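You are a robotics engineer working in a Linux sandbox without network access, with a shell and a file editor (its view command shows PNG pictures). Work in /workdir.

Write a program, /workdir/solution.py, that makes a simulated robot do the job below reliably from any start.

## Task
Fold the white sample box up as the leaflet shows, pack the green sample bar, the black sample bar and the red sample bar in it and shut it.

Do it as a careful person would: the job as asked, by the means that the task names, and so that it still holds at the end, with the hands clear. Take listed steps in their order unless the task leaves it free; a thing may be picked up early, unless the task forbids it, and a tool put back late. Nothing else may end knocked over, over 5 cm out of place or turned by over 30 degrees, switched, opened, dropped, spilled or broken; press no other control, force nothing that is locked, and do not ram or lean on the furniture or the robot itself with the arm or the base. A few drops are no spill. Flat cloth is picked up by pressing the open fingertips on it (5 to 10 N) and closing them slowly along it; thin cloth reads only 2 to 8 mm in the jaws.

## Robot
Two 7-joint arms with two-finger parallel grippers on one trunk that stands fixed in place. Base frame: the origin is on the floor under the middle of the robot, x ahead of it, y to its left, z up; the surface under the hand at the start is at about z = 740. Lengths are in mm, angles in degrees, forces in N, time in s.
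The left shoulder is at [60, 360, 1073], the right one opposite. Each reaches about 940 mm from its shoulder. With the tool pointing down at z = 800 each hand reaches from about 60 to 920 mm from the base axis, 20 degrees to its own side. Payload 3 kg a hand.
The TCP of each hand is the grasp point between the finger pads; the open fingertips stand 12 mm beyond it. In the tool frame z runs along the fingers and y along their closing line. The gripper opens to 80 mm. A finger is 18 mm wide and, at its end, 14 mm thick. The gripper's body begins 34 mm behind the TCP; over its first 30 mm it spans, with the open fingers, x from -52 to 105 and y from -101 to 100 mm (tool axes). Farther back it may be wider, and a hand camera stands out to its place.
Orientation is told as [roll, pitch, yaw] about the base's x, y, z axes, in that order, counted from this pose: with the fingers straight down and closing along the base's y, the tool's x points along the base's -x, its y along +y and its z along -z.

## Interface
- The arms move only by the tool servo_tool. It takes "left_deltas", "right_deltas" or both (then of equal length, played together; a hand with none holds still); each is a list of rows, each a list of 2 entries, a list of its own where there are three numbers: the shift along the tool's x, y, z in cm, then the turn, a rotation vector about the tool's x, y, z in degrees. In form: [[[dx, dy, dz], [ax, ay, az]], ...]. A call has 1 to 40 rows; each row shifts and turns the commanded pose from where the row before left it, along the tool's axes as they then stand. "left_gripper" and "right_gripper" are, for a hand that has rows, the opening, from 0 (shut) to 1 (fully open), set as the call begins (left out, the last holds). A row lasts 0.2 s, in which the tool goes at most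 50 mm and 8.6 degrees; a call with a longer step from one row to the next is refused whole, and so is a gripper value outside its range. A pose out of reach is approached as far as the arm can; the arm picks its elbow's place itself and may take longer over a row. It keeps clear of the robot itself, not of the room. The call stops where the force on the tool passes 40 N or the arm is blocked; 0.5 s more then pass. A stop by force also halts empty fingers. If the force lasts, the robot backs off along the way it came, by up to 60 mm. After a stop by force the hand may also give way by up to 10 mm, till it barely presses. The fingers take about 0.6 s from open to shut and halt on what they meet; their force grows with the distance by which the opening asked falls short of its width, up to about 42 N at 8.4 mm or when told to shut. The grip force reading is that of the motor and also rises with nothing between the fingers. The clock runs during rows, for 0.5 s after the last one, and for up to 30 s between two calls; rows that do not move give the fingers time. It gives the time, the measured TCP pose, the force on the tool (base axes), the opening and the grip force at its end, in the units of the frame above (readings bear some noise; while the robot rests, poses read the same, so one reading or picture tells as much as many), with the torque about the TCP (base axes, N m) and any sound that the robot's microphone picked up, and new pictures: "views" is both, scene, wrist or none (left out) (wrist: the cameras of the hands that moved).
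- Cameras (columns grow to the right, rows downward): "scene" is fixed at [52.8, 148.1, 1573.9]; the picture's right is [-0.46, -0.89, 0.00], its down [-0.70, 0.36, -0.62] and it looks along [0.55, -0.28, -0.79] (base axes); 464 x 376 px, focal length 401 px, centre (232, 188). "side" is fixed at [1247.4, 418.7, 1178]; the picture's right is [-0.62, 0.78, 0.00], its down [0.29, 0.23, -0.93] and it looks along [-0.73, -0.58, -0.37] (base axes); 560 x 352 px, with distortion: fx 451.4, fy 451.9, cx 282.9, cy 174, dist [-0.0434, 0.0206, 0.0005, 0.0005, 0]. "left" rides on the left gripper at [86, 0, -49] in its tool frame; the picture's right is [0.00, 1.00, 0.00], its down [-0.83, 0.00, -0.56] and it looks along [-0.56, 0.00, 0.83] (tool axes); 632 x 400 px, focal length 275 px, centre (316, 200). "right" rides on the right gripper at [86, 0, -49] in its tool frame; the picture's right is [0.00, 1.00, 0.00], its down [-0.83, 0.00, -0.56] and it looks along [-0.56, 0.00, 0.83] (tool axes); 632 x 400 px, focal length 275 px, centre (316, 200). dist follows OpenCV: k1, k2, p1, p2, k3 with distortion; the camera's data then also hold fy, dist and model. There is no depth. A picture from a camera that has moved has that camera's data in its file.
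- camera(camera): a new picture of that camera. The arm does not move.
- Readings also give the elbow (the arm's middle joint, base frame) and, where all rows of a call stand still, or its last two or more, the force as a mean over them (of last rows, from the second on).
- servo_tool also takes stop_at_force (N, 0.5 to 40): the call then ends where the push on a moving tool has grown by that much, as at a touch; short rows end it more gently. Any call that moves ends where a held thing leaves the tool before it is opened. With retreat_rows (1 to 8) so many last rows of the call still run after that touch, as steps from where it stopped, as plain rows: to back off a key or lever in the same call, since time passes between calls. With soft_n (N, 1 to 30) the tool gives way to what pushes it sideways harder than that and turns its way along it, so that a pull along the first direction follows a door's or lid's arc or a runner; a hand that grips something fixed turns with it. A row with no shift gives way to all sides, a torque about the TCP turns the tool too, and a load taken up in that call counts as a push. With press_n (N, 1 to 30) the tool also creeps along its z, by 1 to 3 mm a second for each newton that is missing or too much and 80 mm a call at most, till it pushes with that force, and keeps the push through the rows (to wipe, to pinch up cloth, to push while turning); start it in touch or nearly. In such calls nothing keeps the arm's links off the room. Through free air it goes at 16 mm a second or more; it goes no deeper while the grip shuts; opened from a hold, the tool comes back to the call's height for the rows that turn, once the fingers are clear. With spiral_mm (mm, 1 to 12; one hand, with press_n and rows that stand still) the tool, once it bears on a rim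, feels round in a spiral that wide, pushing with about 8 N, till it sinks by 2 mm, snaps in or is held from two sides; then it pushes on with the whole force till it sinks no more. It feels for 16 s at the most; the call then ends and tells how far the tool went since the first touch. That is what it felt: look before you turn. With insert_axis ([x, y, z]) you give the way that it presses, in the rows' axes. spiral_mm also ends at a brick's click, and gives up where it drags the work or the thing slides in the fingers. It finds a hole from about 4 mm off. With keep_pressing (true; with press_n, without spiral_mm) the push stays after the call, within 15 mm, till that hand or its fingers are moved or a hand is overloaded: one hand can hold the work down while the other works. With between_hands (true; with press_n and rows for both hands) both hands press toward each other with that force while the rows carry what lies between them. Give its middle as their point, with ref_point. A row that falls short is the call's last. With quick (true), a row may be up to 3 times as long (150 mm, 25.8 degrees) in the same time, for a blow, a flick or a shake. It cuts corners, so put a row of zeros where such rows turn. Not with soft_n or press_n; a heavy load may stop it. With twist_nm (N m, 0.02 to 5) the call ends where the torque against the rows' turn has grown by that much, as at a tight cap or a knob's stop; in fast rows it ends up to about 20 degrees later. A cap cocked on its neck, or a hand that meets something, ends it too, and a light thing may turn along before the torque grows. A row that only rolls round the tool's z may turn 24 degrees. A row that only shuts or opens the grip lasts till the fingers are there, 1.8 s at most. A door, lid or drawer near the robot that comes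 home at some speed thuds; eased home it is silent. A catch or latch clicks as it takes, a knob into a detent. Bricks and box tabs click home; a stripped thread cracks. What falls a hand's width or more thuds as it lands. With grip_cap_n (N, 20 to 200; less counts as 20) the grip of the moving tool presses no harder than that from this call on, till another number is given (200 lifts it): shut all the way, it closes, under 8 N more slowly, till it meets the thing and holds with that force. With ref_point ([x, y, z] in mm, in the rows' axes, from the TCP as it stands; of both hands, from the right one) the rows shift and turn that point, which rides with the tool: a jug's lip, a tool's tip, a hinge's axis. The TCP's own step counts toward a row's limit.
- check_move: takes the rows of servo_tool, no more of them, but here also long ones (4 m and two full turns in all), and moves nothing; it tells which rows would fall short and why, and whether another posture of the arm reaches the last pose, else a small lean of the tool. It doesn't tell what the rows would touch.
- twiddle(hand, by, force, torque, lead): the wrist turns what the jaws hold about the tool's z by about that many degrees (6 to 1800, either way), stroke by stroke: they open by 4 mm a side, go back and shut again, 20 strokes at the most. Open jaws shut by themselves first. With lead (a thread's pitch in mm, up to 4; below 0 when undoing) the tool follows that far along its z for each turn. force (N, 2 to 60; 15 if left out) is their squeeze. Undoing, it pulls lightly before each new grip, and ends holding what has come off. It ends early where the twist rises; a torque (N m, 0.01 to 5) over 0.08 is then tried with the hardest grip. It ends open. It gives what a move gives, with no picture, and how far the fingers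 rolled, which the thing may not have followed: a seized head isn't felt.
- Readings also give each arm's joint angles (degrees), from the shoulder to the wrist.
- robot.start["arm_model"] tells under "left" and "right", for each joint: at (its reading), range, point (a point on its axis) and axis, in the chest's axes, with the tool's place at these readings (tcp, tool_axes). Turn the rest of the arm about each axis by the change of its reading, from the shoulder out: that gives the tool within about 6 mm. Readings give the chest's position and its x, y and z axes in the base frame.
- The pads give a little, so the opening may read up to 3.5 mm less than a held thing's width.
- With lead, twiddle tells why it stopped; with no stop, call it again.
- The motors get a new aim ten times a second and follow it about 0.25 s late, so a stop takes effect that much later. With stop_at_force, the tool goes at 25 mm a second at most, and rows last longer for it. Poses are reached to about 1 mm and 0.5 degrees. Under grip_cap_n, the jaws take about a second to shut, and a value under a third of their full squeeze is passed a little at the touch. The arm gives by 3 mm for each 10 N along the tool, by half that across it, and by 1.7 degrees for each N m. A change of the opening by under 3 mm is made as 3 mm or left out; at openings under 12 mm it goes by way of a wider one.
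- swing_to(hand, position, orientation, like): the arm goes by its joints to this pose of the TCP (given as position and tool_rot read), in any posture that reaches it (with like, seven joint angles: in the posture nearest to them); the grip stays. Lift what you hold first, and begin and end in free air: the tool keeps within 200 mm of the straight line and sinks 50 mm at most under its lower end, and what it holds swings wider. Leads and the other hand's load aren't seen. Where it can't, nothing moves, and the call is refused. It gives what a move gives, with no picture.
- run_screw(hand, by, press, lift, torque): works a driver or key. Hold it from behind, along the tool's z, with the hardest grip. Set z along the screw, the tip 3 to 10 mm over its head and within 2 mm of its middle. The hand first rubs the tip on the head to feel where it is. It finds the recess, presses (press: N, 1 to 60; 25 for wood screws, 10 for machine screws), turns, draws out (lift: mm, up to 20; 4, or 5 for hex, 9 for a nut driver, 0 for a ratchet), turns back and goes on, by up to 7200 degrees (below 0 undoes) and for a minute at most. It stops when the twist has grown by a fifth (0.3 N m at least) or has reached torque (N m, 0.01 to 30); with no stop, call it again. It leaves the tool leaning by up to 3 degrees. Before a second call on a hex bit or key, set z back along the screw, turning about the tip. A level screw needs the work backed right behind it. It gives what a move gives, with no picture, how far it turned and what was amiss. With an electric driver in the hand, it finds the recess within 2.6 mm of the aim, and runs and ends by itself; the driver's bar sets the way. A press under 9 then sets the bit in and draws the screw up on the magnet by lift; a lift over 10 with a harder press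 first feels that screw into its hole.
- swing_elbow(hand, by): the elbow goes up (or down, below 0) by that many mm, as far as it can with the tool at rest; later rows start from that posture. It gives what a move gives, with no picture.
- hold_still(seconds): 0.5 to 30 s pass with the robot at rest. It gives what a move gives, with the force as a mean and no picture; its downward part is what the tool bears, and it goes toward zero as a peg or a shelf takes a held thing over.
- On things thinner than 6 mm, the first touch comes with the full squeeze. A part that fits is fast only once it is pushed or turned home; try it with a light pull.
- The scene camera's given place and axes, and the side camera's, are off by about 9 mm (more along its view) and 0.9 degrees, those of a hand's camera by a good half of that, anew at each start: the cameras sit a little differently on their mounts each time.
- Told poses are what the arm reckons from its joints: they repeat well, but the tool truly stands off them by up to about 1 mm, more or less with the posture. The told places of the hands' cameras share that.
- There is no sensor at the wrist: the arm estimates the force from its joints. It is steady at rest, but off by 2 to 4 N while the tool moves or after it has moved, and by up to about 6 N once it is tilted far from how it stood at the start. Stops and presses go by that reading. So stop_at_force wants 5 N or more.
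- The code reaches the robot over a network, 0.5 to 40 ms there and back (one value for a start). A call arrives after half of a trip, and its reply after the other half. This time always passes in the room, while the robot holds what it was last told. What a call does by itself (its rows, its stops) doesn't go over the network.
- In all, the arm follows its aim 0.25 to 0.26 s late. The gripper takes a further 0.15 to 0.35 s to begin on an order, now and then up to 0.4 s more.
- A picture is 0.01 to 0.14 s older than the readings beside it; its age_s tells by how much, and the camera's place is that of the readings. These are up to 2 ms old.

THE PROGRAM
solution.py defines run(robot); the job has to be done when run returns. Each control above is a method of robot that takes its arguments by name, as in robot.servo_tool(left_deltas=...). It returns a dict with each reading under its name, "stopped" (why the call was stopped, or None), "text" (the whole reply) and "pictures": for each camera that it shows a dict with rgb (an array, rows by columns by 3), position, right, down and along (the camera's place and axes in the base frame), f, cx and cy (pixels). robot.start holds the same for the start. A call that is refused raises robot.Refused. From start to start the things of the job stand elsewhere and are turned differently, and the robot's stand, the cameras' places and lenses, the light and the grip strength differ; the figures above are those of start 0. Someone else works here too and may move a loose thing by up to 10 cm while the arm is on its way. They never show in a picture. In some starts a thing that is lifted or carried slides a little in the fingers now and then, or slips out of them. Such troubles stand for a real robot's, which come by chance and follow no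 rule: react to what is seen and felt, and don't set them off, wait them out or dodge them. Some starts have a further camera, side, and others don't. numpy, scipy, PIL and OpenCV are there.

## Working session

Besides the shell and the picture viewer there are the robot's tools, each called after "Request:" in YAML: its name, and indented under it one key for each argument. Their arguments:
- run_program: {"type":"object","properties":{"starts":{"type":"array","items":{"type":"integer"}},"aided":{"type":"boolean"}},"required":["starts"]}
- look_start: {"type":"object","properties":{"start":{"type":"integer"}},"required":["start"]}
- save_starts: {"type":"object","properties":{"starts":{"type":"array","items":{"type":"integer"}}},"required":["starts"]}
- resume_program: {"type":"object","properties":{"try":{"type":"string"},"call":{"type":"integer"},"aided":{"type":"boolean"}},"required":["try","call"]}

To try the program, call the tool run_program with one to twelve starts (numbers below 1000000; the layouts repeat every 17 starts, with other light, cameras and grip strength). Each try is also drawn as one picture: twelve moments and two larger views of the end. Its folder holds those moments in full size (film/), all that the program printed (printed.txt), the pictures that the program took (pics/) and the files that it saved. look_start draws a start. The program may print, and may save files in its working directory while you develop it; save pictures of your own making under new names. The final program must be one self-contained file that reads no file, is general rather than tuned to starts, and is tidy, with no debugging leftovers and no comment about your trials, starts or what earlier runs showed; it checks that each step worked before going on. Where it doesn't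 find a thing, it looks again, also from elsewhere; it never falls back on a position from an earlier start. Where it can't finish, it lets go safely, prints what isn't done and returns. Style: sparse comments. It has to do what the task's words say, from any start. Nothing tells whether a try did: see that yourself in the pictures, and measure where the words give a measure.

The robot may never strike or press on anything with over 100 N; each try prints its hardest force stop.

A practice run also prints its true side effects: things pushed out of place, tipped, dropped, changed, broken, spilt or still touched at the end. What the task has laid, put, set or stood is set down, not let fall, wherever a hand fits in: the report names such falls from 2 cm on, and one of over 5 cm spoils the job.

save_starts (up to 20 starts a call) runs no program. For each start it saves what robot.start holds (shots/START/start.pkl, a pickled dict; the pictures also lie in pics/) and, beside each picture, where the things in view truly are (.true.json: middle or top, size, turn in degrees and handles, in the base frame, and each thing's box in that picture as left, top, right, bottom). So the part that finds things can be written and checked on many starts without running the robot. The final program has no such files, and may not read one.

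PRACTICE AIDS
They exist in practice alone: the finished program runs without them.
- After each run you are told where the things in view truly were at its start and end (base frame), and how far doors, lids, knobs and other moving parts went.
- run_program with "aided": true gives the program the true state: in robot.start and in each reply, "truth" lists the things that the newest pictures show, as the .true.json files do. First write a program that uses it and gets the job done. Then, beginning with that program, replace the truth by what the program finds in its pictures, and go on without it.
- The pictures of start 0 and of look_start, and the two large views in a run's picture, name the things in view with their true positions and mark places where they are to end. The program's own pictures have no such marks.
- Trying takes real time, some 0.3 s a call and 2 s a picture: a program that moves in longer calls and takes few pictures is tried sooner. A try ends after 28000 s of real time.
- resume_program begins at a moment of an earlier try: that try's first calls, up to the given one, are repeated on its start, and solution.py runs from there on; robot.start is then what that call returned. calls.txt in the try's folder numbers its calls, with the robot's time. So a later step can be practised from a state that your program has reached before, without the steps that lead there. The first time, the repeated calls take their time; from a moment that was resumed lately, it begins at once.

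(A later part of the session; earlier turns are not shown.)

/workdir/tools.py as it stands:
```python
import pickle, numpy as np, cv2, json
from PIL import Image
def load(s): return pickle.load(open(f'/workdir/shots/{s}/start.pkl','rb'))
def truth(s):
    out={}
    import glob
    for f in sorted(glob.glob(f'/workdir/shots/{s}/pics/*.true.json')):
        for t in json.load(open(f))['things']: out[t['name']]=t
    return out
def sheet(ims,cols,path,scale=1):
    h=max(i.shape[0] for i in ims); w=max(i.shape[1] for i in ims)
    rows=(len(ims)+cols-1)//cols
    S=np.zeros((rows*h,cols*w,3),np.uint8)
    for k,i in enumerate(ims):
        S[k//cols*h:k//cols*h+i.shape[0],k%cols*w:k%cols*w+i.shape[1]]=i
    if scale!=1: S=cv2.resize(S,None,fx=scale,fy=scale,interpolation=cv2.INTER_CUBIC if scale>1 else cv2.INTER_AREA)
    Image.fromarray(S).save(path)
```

View /workdir/v/a.png

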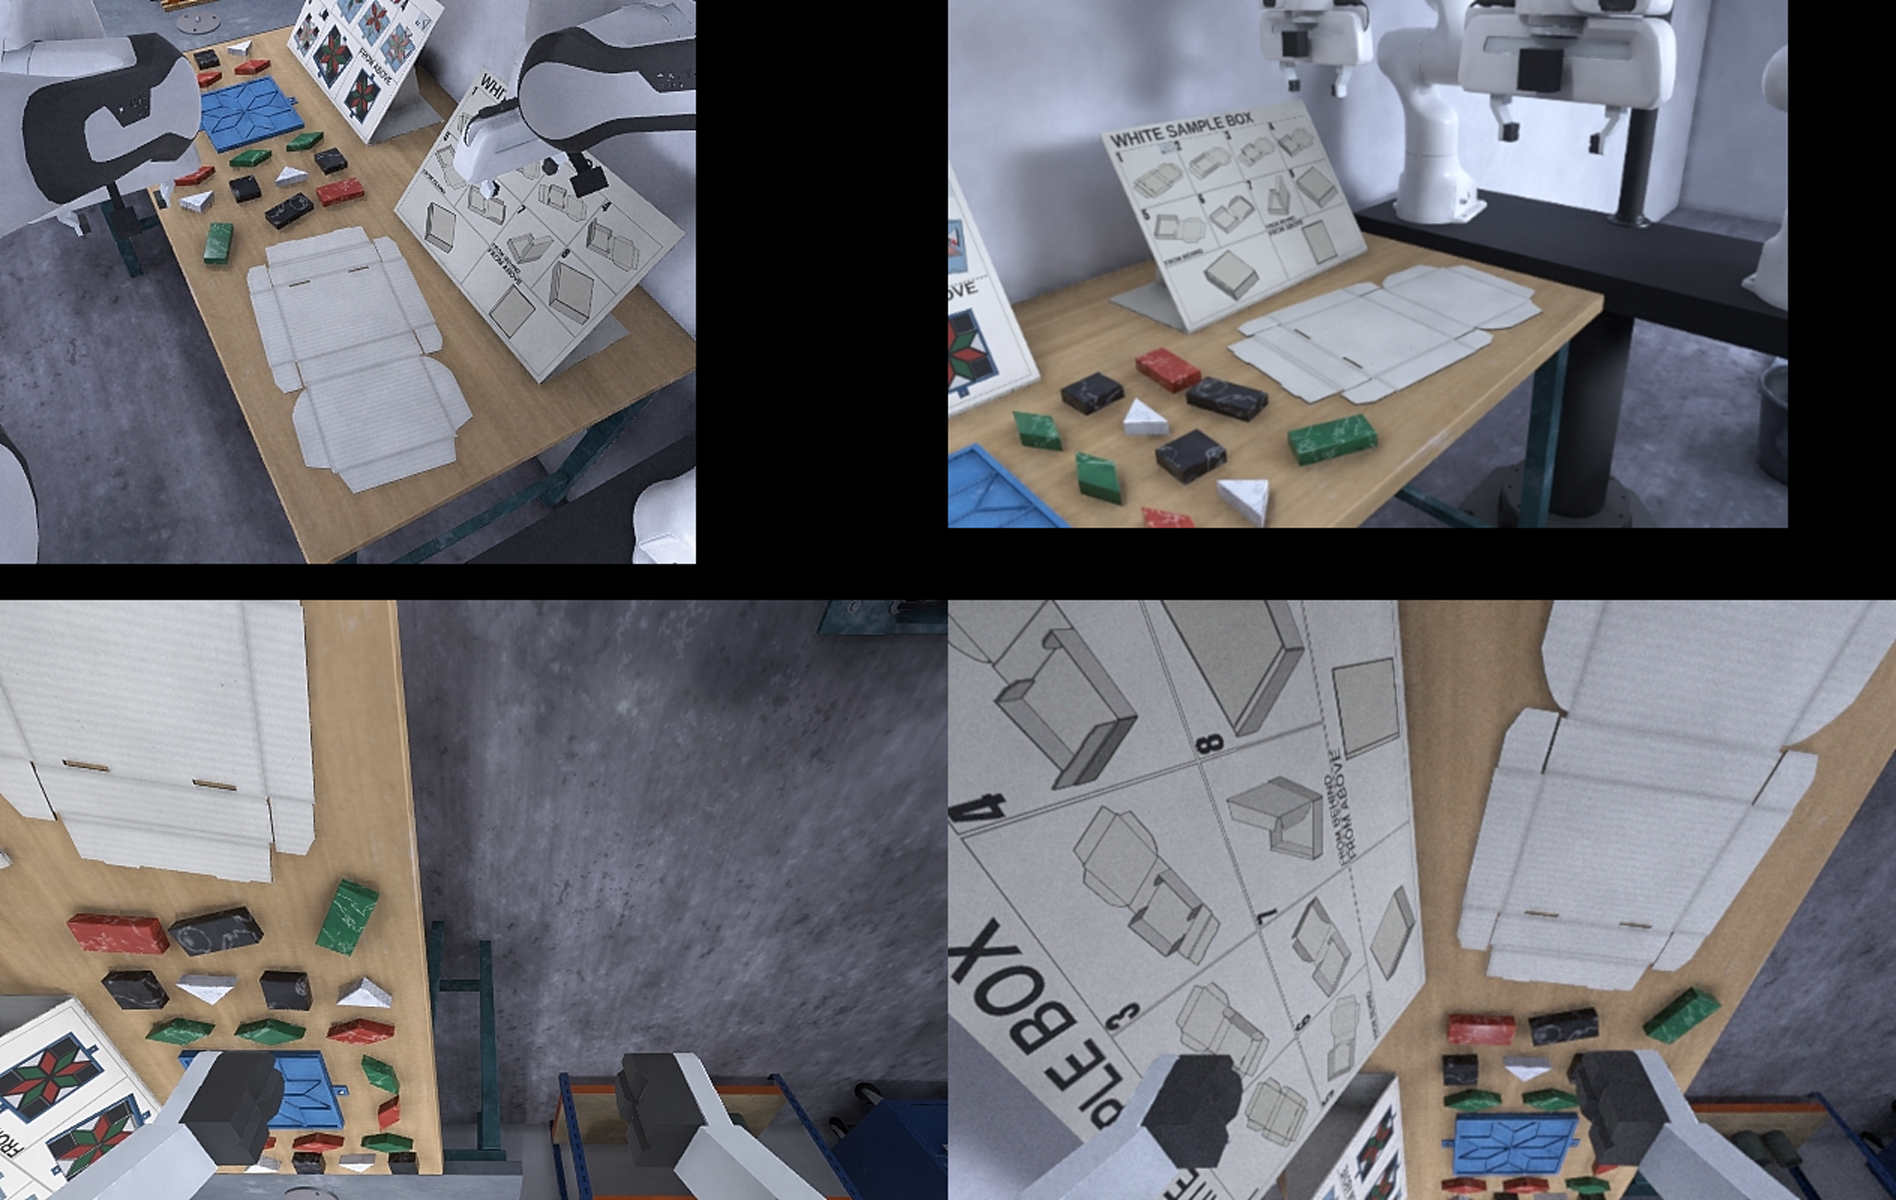

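View /workdir/v/b.png

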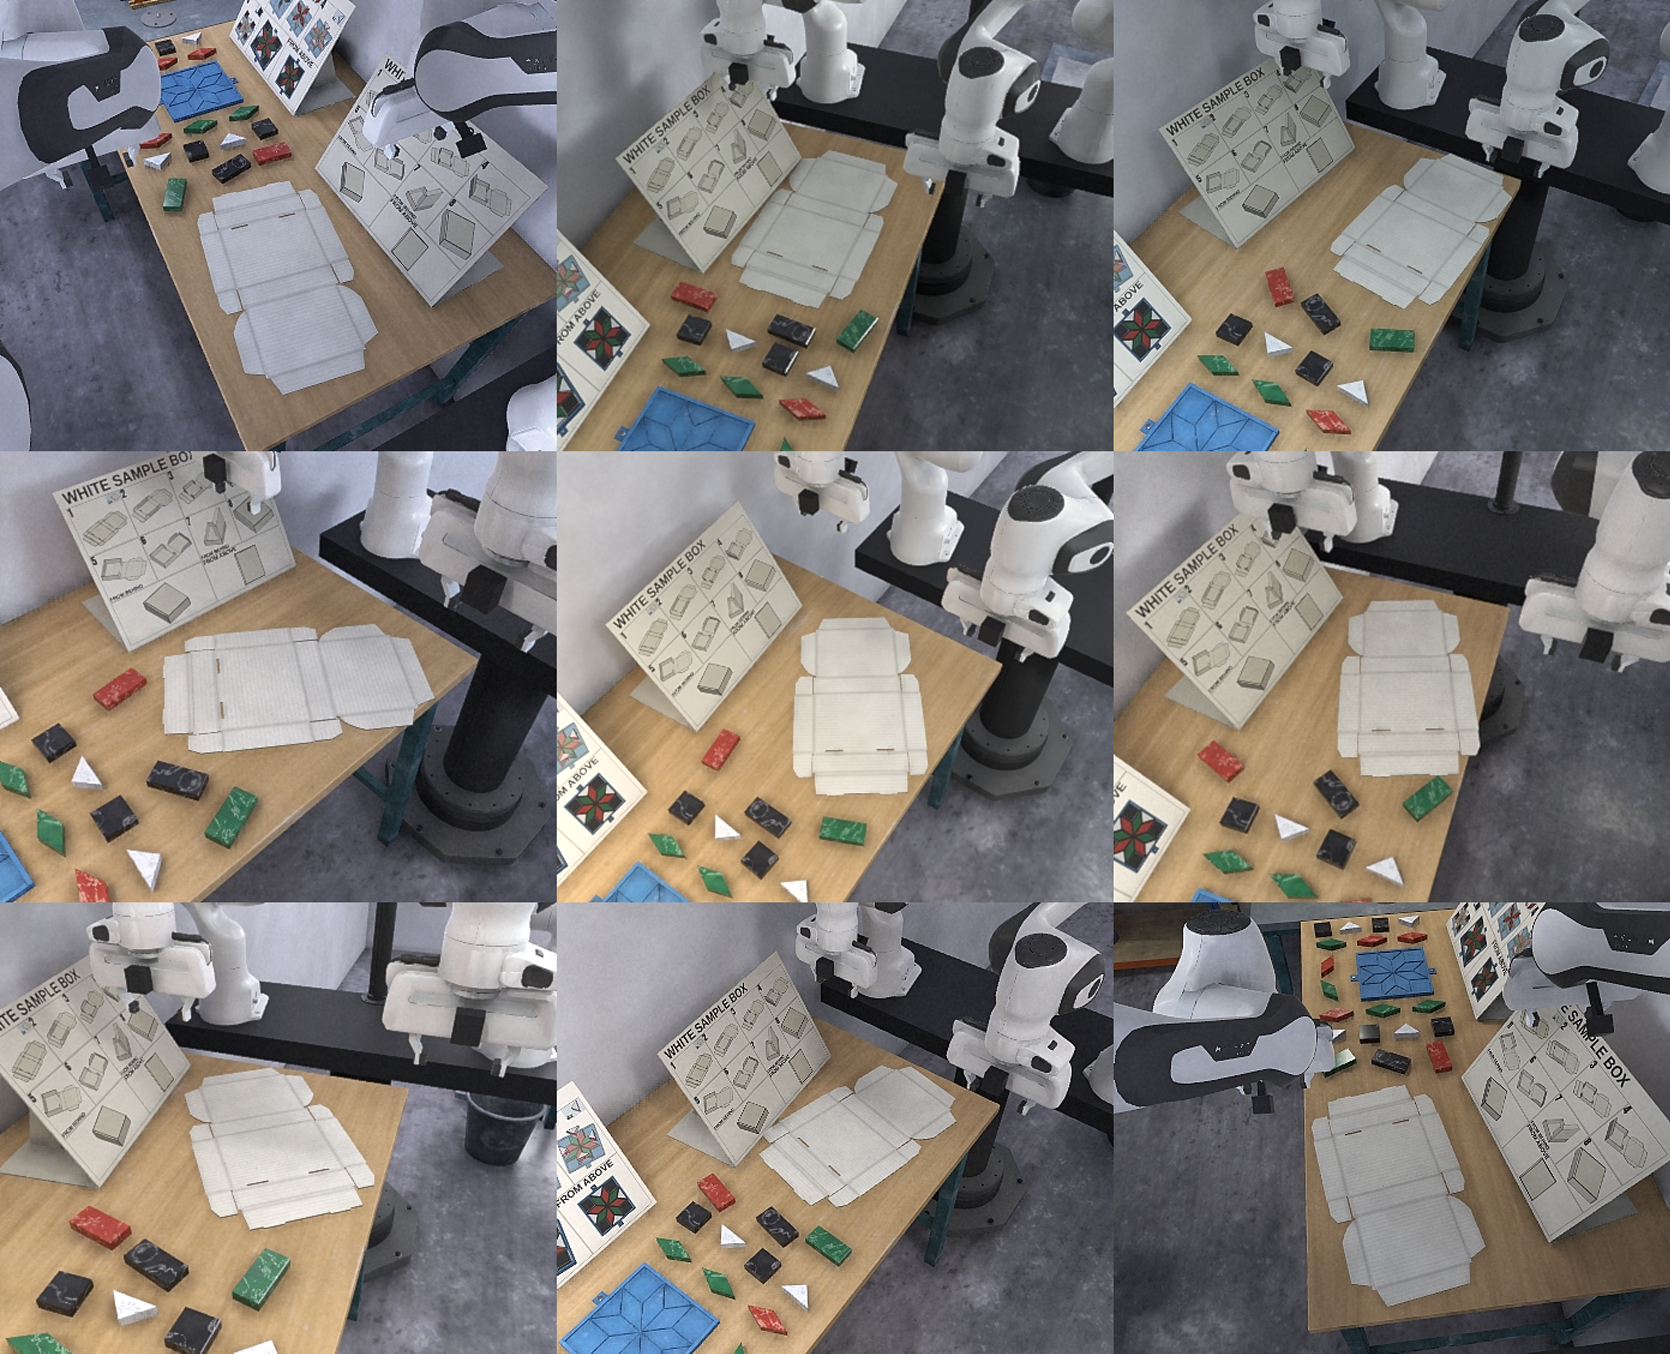

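View /workdir/v/c.png

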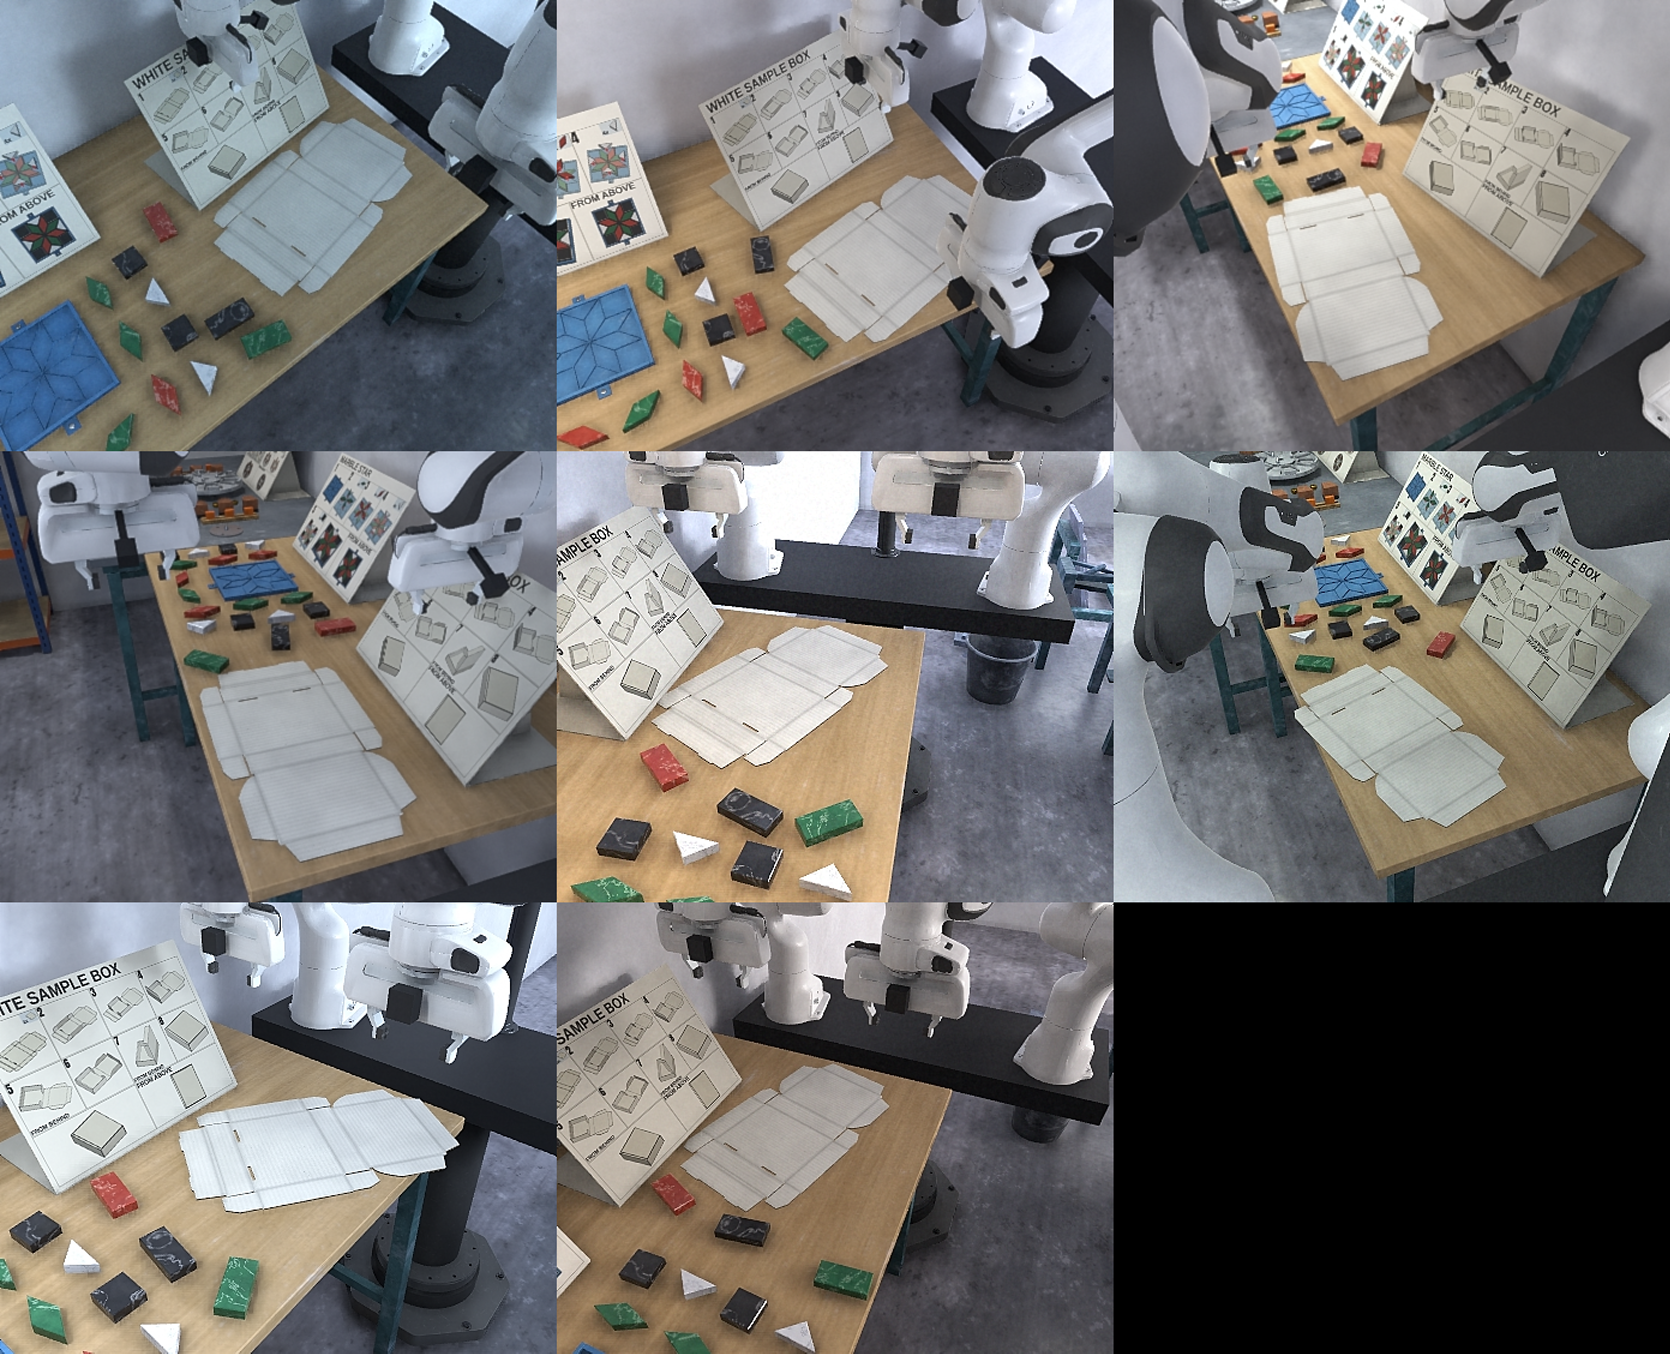

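```bash
cd /workdir; cat > solution.py <<'E'
import numpy as np, cv2, pickle
from scipy.spatial.transform import Rotation as Rot
R0=np.diag([-1.,1,-1])
def rpy(r): return Rot.from_euler('xyz',r,degrees=True).as_matrix()@R0
def torpy(R): return Rot.from_matrix(R@R0).as_euler('xyz',degrees=True)
class B:
    def __init__(s,robot):
        s.r=robot; s.last=robot.start
    def pose(s,h): return np.array(s.last[h+'_position']),rpy(s.last[h+'_tool_rot'])
    def rows(s,h,p,R,v=40,w=8):
        p0,Ra=s.pose(h); rv=Rot.from_matrix(Ra.T@R).as_rotvec(degrees=True)
        n=int(max(np.ceil(np.linalg.norm(p-p0)/v),np.ceil(np.linalg.norm(rv)/w),1))
        out=[];Rc=Ra
        for i in range(n):
            out.append([list(Rc.T@(p-p0)/n/10),list(rv/n)])
            Rc=Rc@Rot.from_rotvec(rv/n,degrees=True).as_matrix()
        return out
    def go(s,h,p,R,**k):
        s.last=s.r.servo_tool(**{h+'_deltas':s.rows(h,np.array(p,float),R)},**k)
        print(s.last['text']); return s.last
def look(cam,d,up):
    d=np.array(d,float);d/=np.linalg.norm(d)
    dn=np.array(up,float); dn-=d*(dn@d); dn/=np.linalg.norm(dn)
    r=np.cross(dn,d)
    C=np.array([[0,1,0],[-.829,0,-.559],[-.559,0,.829]]).T
    R=np.stack([r,dn,d],1)@C.T
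    R=Rot.from_matrix(R).as_matrix()
    return np.array(cam)-R@[86,0,-49],R
def run(robot):
    b=B(robot)
    print([k for k in dir(robot) if not k.startswith('_')])
    for t in robot.start.get('truth',[]): print(t)
    b.go('right',[350,-400,1150],R0)
    pics=[]
    for cam in [(540,-150,1000),(640,-230,1000),(440,-230,1000),(640,-200,920),(440,-200,920)]:
        p,R=look(cam,[0,-.87,-.5],[0,0,1])
        b.go('left',p,R,views='wrist')
    for cam in [(600,-110,1000),(450,-90,1000),(680,-120,900),(560,-100,900),(450,-90,900),(350,-80,900)]:
        p,R=look(cam,[0,0,-1],[1,0,0])
        b.go('left',p,R,views='wrist')
    for t in b.last.get('truth',[]): print(t)
E
```

```text
(no output)
```

Request:
run_program:
  starts: [0]
  aided: true

```text
start 0: the program ran to its end; ended at 22 s after 12 calls; force stops 0; side effects: none; picture: runs/002_start0/film.png
truly, at the start (base frame, mm): white sample box middle [585.0, -111.0, 741.0], turned 81.0 degrees; green sample bar middle [807.0, 24.0, 749.0], turned -118.0 degrees; white sample box inside top [584.0, -111.0, 743.0], turned 81.0 degrees; black sample bar middle [825.0, -121.0, 749.0], turned -166.0 degrees; red sample bar middle [829.0, -229.0, 749.0], turned -4.0 degrees; sample box leaflet middle [538.0, -405.0, 873.0], turned -177.0 degrees; white sample box left back ear middle [470.0, -212.0, 741.0], turned to 0.0 degrees (shut 90.0, open 0.0); white sample box left side middle [567.0, -228.0, 741.0], turned to 0.0 degrees (shut 90.0, open 0.0); white sample box left lid wing middle [377.0, -187.0, 741.0], turned to 0.0 degrees (shut 90.0, open 0.0); white sample box right side middle [604.0, 6.0, 741.0], turned to 0.0 degrees (shut 90.0, open 0.0); white sample box right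 back ear middle [507.0, 21.0, 741.0], turned to 0.0 degrees (shut 90.0, open 0.0); white sample box right front ear middle [703.0, -10.0, 741.0], turned to -0.0 degrees (shut 90.0, open 0.0); white sample box left front ear middle [666.0, -243.0, 741.0], turned to -0.0 degrees (shut 90.0, open 0.0); white sample box back wall middle [488.0, -95.0, 741.0], turned to -0.0 degrees (shut 90.0, open 0.0); white sample box lid middle [396.0, -81.0, 741.0], turned to 0.0 degrees (shut 90.0, open 0.0); white sample box right lid wing middle [411.0, 26.0, 741.0], turned to 0.0 degrees (shut 90.0, open 0.0)
truly, at the end (base frame, mm): white sample box middle [585.0, -111.0, 741.0], turned 81.0 degrees; green sample bar middle [807.0, 24.0, 749.0], turned -118.0 degrees; white sample box inside top [584.0, -111.0, 743.0], turned 81.0 degrees; black sample bar middle [825.0, -121.0, 749.0], turned -166.0 degrees; red sample bar middle [829.0, -229.0, 749.0], turned -4.0 degrees; white sample box lid middle [396.0, -81.0, 741.0], turned to 0.0 degrees (shut 90.0, open 0.0); white sample box lid flap middle [309.0, -67.0, 741.0], turned to 0.0 degrees (shut 90.0, open 0.0); white sample box back wall middle [488.0, -95.0, 741.0], turned to -0.0 degrees (shut 90.0, open 0.0); white sample box left lid wing middle [377.0, -187.0, 741.0], turned to 0.0 degrees (shut 90.0, open 0.0); white sample box right lid wing middle [411.0, 26.0, 741.0], turned to 0.0 degrees (shut 90.0, open 0.0); white sample box left back ear middle [470.0, -212.0, 741.0], turned to 0.0 degrees (shut 90.0, open 0.0); white sample box right back ear middle [507.0, 21.0, 741.0], turned to 0.0 degrees (shut 90.0, open 0.0); white sample box left side middle [567.0, -228.0, 741.0], turned to 0.0 degrees (shut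 90.0, open 0.0); white sample box right side middle [604.0, 6.0, 741.0], turned to 0.0 degrees (shut 90.0, open 0.0); white sample box front wall middle [682.0, -126.0, 741.0], turned to -0.0 degrees (shut 90.0, open 0.0); white sample box left front ear middle [666.0, -243.0, 741.0], turned to -0.0 degrees (shut 90.0, open 0.0)
truly, parts that move: white sample box left back ear turns from 90 (shut) to 0 (open) degrees: 0 at the start, 0 to 0 on the way, 0 at the end; white sample box left side turns from 90 (shut) to 0 (open) degrees: 0 at the start, 0 to 0 on the way, 0 at the end; white sample box left lid wing turns from 90 (shut) to 0 (open) degrees: 0 at the start, 0 to 0 on the way, 0 at the end; white sample box right side turns from 90 (shut) to 0 (open) degrees: 0 at the start, 0 to 0 on the way, 0 at the end; white sample box right back ear turns from 90 (shut) to 0 (open) degrees: 0 at the start, 0 to 0 on the way, 0 at the end; white sample box right front ear turns from 90 (shut) to 0 (open) degrees: -0 at the start, -0 to -0 on the way, -0 at the end; white sample box left front ear turns from 90 (shut) to 0 (open) degrees: -0 at the start, -0 to -0 on the way, -0 at the end; white sample box back wall turns from 90 (shut) to 0 (open) degrees: -0 at the start, -0 to -0 on the way, -0 at the end
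 -166.0, 'tilt': 0, 'foot_top_z': [740.0, 758.0]}
{'name': 'red sample bar', 'centre': [829.0, -229.0, 749.0], 'size': [40.0, 85.0, 18.0], 'yaw': -4.0, 'tilt': 0, 'foot_top_z': [740.0, 758.0]}
{'name': 'white sample box lid', 'centre': [396.0, -81.0, 741.0], 'moves': 'turns', 'axis': [0.16, 0.99, 0.0], 'pivot': [467.0, -92.0, 741.0], 'now': 0.0, 'shut_open': [90.0, 0.0]}
{'name': 'white sample box lid flap', 'centre': [309.0, -67.0, 741.0], 'handles': [[299.0, -66.0, 741.0]], 'moves': 'turns', 'axis': [0.16, 0.99, 0.0], 'pivot': [326.0, -70.0, 741.0], 'now': 0.0, 'shut_open': [90.0, 0.0]}
{'name': 'white sample box back wall', 'centre': [488.0, -95.0, 741.0], 'moves': 'turns', 'axis': [0.16, 0.99, 0.0], 'pivot': [510.0, -99.0, 741.0], 'now': -0.0, 'shut_open': [90.0, 0.0]}
{'name': 'white sample box left lid wing', 'centre': [377.0, -187.0, 741.0], 'handles': [[366.0, -197.0, 741.0]], 'moves': 'turns', 'axis': [-0.99, 0.16, 0.0], 'pivot': [382.0, -172.0, 741.0], 'now': 0.0, 'shut_open': [90.0, 0.0]}
{'name': 'white sample box right lid wing', 'centre': [411.0, 26.0, 741.0], 'handles': [[403.0, 39.0, 741.0]], 'moves': 'turns', 'axis': [0.99, -0.16, 0.0], 'pivot': [411.0, 10.0, 741.0], 'now': 0.0, 'shut_open': [90.0, 0.0]}
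{'name': 'white sample box left back ear', 'centre': [470.0, -212.0, 741.0], 'handles': [[454.0, -201.0, 741.0]], 'moves': 'turns', 'axis': [0.16, 0.99, 0.0], 'pivot': [494.0, -217.0, 741.0], 'now': 0.0, 'shut_open': [90.0, 0.0]}
{'name': 'white sample box right back ear', 'centre': [507.0, 21.0, 741.0], 'handles': [[489.0, 20.0, 741.0]], 'moves': 'turns', 'axis': [0.16, 0.99, 0.0], 'pivot': [532.0, 18.0, 741.0], 'now': 0.0, 'shut_open': [90.0, 0.0]}
{'name': 'white sample box left side', 'centre': [567.0, -228.0, 741.0], 'moves': 'turns', 'axis': [-0.99, 0.16, 0.0], 'pivot': [570.0, -206.0, 741.0], 'now': 0.0, 'shut_open': [90.0, 0.0]}
{'name': 'white sample box right side', 'centre': [604.0, 6.0, 741.0], 'moves': 'turns', 'axis': [0.99, -0.16, 0.0], 'pivot': [600.0, -16.0, 741.0], 'now': 0.0, 'shut_open': [90.0, 0.0]}
{'name': 'white sample box front wall', 'centre': [682.0, -126.0, 741.0], 'moves': 'turns', 'axis': [-0.16, -0.99, 0.0], 'pivot': [661.0, -123.0, 741.0], 'now': -0.0, 'shut_open': [90.0, 0.0]}
{'name': 'white sample box left front ear', 'centre': [666.0, -243.0, 741.0], 'handles': [[688.0, -238.0, 741.0]], 'moves': 'turns', 'axis': [-0.16, -0.99, 0.0], 'pivot': [639.0, -240.0, 741.0], 'now': -0.0, 'shut_open': [90.0, 0.0]}
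```

```bash
cd /workdir; ls runs/002_start0 runs/002_start0/pics; head -c 6000 runs/002_start0/printed.txt; cat runs/002_start0/calls.txt | cut -c1-200; python3 -c "
from tools import *
import glob
f=sorted(glob.glob('runs/002_start0/pics/*left.png'))
print(f)
ims=[np.array(Image.open(x).convert('RGB')) for x in f]
sheet([i[::-1,::-1] for i in ims[-11:-7]],2,'v/a.png',1.5)
sheet([i[::-1,::-1] for i in ims[-6:]],2,'v/b.png',1.5)
"
```

```text
runs/002_start0:
calls.txt
film
film.png
pics
printed.txt
solution.py

runs/002_start0/pics:
000_left.json
000_left.png
000_right.json
000_right.png
000_scene.json
000_scene.png
000_side.json
000_side.png
002_left.json
002_left.png
003_left.json
003_left.png
005_left.json
005_left.png
006_left.json
006_left.png
007_left.json
007_left.png
009_left.json
009_left.png
010_left.json
010_left.png
011_left.json
011_left.png
013_left.json
013_left.png
014_left.json
014_left.png
015_left.json
015_left.png
['Refused', 'start']
{'name': 'white sample box', 'centre': [585.0, -111.0, 741.0], 'size': [193.0, 153.0, 3.0], 'yaw': 81.0, 'tilt': 0, 'foot_top_z': [740.0, 743.0]}
{'name': 'green sample bar', 'centre': [807.0, 24.0, 749.0], 'size': [40.0, 85.0, 18.0], 'yaw': -118.0, 'tilt': 0, 'foot_top_z': [740.0, 758.0]}
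{'name': 'white sample box inside', 'top': [584.0, -111.0, 743.0], 'size': [166.0, 116.0], 'yaw': 81.0}
{'name': 'black sample bar', 'centre': [825.0, -121.0, 749.0], 'size': [40.0, 85.0, 18.0], 'yaw': -166.0, 'tilt': 0, 'foot_top_z': [740.0, 758.0]}
{'name': 'red sample bar', 'centre': [829.0, -229.0, 749.0], 'size': [40.0, 85.0, 18.0], 'yaw': -4.0, 'tilt': 0, 'foot_top_z': [740.0, 758.0]}
{'name': 'sample box leaflet', 'centre': [538.0, -405.0, 873.0], 'size': [420.0, 193.0, 265.0], 'yaw': -177.0, 'tilt': 0, 'foot_top_z': [740.0, 1005.0]}
{'name': 'white sample box left back ear', 'centre': [470.0, -212.0, 741.0], 'handles': [[454.0, -201.0, 741.0]], 'moves': 'turns', 'axis': [0.16, 0.99, 0.0], 'pivot': [494.0, -217.0, 741.0], 'now': 0.0, 'shut_open': [90.0, 0.0]}
{'name': 'white sample box left side', 'centre': [567.0, -228.0, 741.0], 'moves': 'turns', 'axis': [-0.99, 0.16, 0.0], 'pivot': [570.0, -206.0, 741.0], 'now': 0.0, 'shut_open': [90.0, 0.0]}
{'name': 'white sample box left lid wing', 'centre': [377.0, -187.0, 741.0], 'handles': [[366.0, -197.0, 741.0]], 'moves': 'turns', 'axis': [-0.99, 0.16, 0.0], 'pivot': [382.0, -172.0, 741.0], 'now': 0.0, 'shut_open': [90.0, 0.0]}
{'name': 'white sample box right side', 'centre': [604.0, 6.0, 741.0], 'moves': 'turns', 'axis': [0.99, -0.16, 0.0], 'pivot': [600.0, -16.0, 741.0], 'now': 0.0, 'shut_open': [90.0, 0.0]}
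{'name': 'white sample box right back ear', 'centre': [507.0, 21.0, 741.0], 'handles': [[489.0, 20.0, 741.0]], 'moves': 'turns', 'axis': [0.16, 0.99, 0.0], 'pivot': [532.0, 18.0, 741.0], 'now': 0.0, 'shut_open': [90.0, 0.0]}
{'name': 'white sample box right front ear', 'centre': [703.0, -10.0, 741.0], 'handles': [[723.0, -17.0, 741.0]], 'moves': 'turns', 'axis': [-0.16, -0.99, 0.0], 'pivot': [676.0, -5.0, 741.0], 'now': -0.0, 'shut_open': [90.0, 0.0]}
{'name': 'white sample box left front ear', 'centre': [666.0, -243.0, 741.0], 'handles': [[688.0, -238.0, 741.0]], 'moves': 'turns', 'axis': [-0.16, -0.99, 0.0], 'pivot': [639.0, -240.0, 741.0], 'now': -0.0, 'shut_open': [90.0, 0.0]}
{'name': 'white sample box back wall', 'centre': [488.0, -95.0, 741.0], 'moves': 'turns', 'axis': [0.16, 0.99, 0.0], 'pivot': [510.0, -99.0, 741.0], 'now': -0.0, 'shut_open': [90.0, 0.0]}
{'name': 'white sample box lid', 'centre': [396.0, -81.0, 741.0], 'moves': 'turns', 'axis': [0.16, 0.99, 0.0], 'pivot': [467.0, -92.0, 741.0], 'now': 0.0, 'shut_open': [90.0, 0.0]}
{'name': 'white sample box right lid wing', 'centre': [411.0, 26.0, 741.0], 'handles': [[403.0, 39.0, 741.0]], 'moves': 'turns', 'axis': [0.99, -0.16, 0.0], 'pivot': [411.0, 10.0, 741.0], 'now': 0.0, 'shut_open': [90.0, 0.0]}
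time: 1.6
left_position: [625.9, 154.9, 1055.3]
left_tool_rot: [0.0, 0.0, 0.1]
left_ft_force: [-1.7, 0.4, -0.2]
left_moment: [0.01, -0.13, -0.06]
left_grip_width: 80.0
left_grip_force: 0.0
left_joint angles: [17.0, 10.0, 3.1, 108.1, -0.6, 62.0, 20.4]
left_elbow: [189.1, 316.0, 1369.8]
right_position: [349.6, -400.1, 1149.7]
right_tool_rot: [0.1, -0.2, 0.1]
right_ft_force: [-1.5, -1.0, 0.4]
right_moment: [0.02, 0.01, -0.24]
right_grip_width: 80.0
right_grip_force: 0.0
right_joint angles: [-2.4, -50.0, -4.1, 149.5, -3.1, 80.3, -4.6]
right_elbow: [-129.0, -357.9, 1339.0]
right joints allow a turn about the tool's z of: [190.0, -260.0]
chest position: [0.2, 0.1, 1073.0]
chest axes: [[1.0, -0.0001, -0.0001], [0.0001, 1.0, 0.0], [0.0001, 0.0, 1.0]]
time: 4.5
left_position: [539.7, -248.1, 995.0]
left_tool_rot: [0.2, -26.1, -90.2]
left_ft_force: [0.4, 1.7, 1.4]
left_moment: [-0.13, 0.12, -0.26]
left_grip_width: 80.0
left_grip_force: 0.0
left_joint angles: [27.5, 38.7, 27.8, 85.7, 0.6, 39.2, -43.6]
left_elbow: [268.0, 207.9, 1274.1]
right_position: [349.9, -399.5, 1150.1]
right_tool_rot: [-0.1, 0.0, 0.1]
right_ft_force: [-1.2, -1.0, 0.0]
right_moment: [0.04, -0.02, -0.11]
right_grip_width: 80.0
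right_grip_force: 0.0
right_joint angles: [-2.4, -49.8, -4.0, 149.4, -3.1, 80.4, -4.5]
right_elbow: [-128.0, -357.9, 1339.9]
left joints allow a turn about the tool's z of: [190.0, -180.0]
chest position: [-0.1, 0.4, 1073.0]
chest axes: [[1.0, 0.0, 0.0002], [0.0, 1.0, -0.0003], [-0.0002, 0.0003, 1.0]]
time: 6.3
left_position: [613.1, -307.3, 992.8]
left_tool_rot: [0.0, -26.2, -89.9]
left_ft_force: [0.4, 0.0, 0.6]
left_moment: [-0.13, 0.2, -0.23]
left_grip_width: 80.0
left_grip_force: 0.0
left_joint angles: [41.2, 70.4, 21.8, 26.2, -2.7, 65.3, -43.9]
left_elbow: [283.1, 123.9, 1107.1]
left hand out of reach, approached as far as the arm can: row 4 (row 4: the arm is stretched; short by 32.0 mm and 0.0 degrees)
right_position: [349.9, -400.0, 1149.9]
right_tool_rot: [0.0, 0.1, 0.0]
right_ft_force: [-0.8, -0.4, -0.7]
right_moment: [0.03, -0.04, 0.01]
right_grip_width: 80.0
right_grip_force: 0.0
right_joint angles: [-2.4, -49.8, -4.0, 149.4, -3.1, 80.5, -4.5]
right_elbow: [-128.0, -357.9, 1339.9]
left joints allow a turn about the tool's z of: [170.0, -160.0]
chest position: [-0.0, 0.1, 1073.0]
chest axes: [[1.0, 0.0, 0.0], [0.0, 1.0, 0.0], [0.0, 0.0, 1.0]]
time: 8.2
left_position: [440.3, -327.7, 993.9]
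left_tool_rot: [0.3, -26.3, -89.8]
left_ft_force: [-0.8, 0.9, 0.8]
left_moment: [-0.08, -0.1, 0.03]
left_grip_width: 80.0
left_grip_force: 0.1
left_joint angles: [41.6, 38.6, 22.6, 85.0, -0.3, 35.9, -32.6]
left_elbow: [230.9, 165.9, 1271.9]
right_position: [350.3, -399.8, 1149.8]
right_tool_rot: [0.0, 0.1, 0.1]
right_ft_force: [-1.0, -1.1, -1.3]
right_moment: [0.12, -0.05, -0.04]
right_grip_width: 80.0
right_grip_force: 0.0
right_joint angles: [-2.4, -49.8, -4.0, 149.3, -3.1, 80.5, -4.5]
right_elbow: [-128.0, -357.9, 1339.9]
left joints allow a turn about the tool's z of: [200.0, -170.1 1.6 s servo_tool
2 4.5 s servo_tool
3 6.3 s servo_tool
4 8.2 s servo_tool
5 10.0 s servo_tool
6 12.0 s servo_tool
7 14.9 s servo_tool
8 16.6 s servo_tool
9 18.2 s servo_tool
10 19.0 s servo_tool
11 20.5 s servo_tool
12 21.7 s servo_tool
['runs/002_start0/pics/000_left.png', 'runs/002_start0/pics/002_left.png', 'runs/002_start0/pics/003_left.png', 'runs/002_start0/pics/005_left.png', 'runs/002_start0/pics/006_left.png', 'runs/002_start0/pics/007_left.png', 'runs/002_start0/pics/009_left.png', 'runs/002_start0/pics/010_left.png', 'runs/002_start0/pics/011_left.png', 'runs/002_start0/pics/013_left.png', 'runs/002_start0/pics/014_left.png', 'runs/002_start0/pics/015_left.png']
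```

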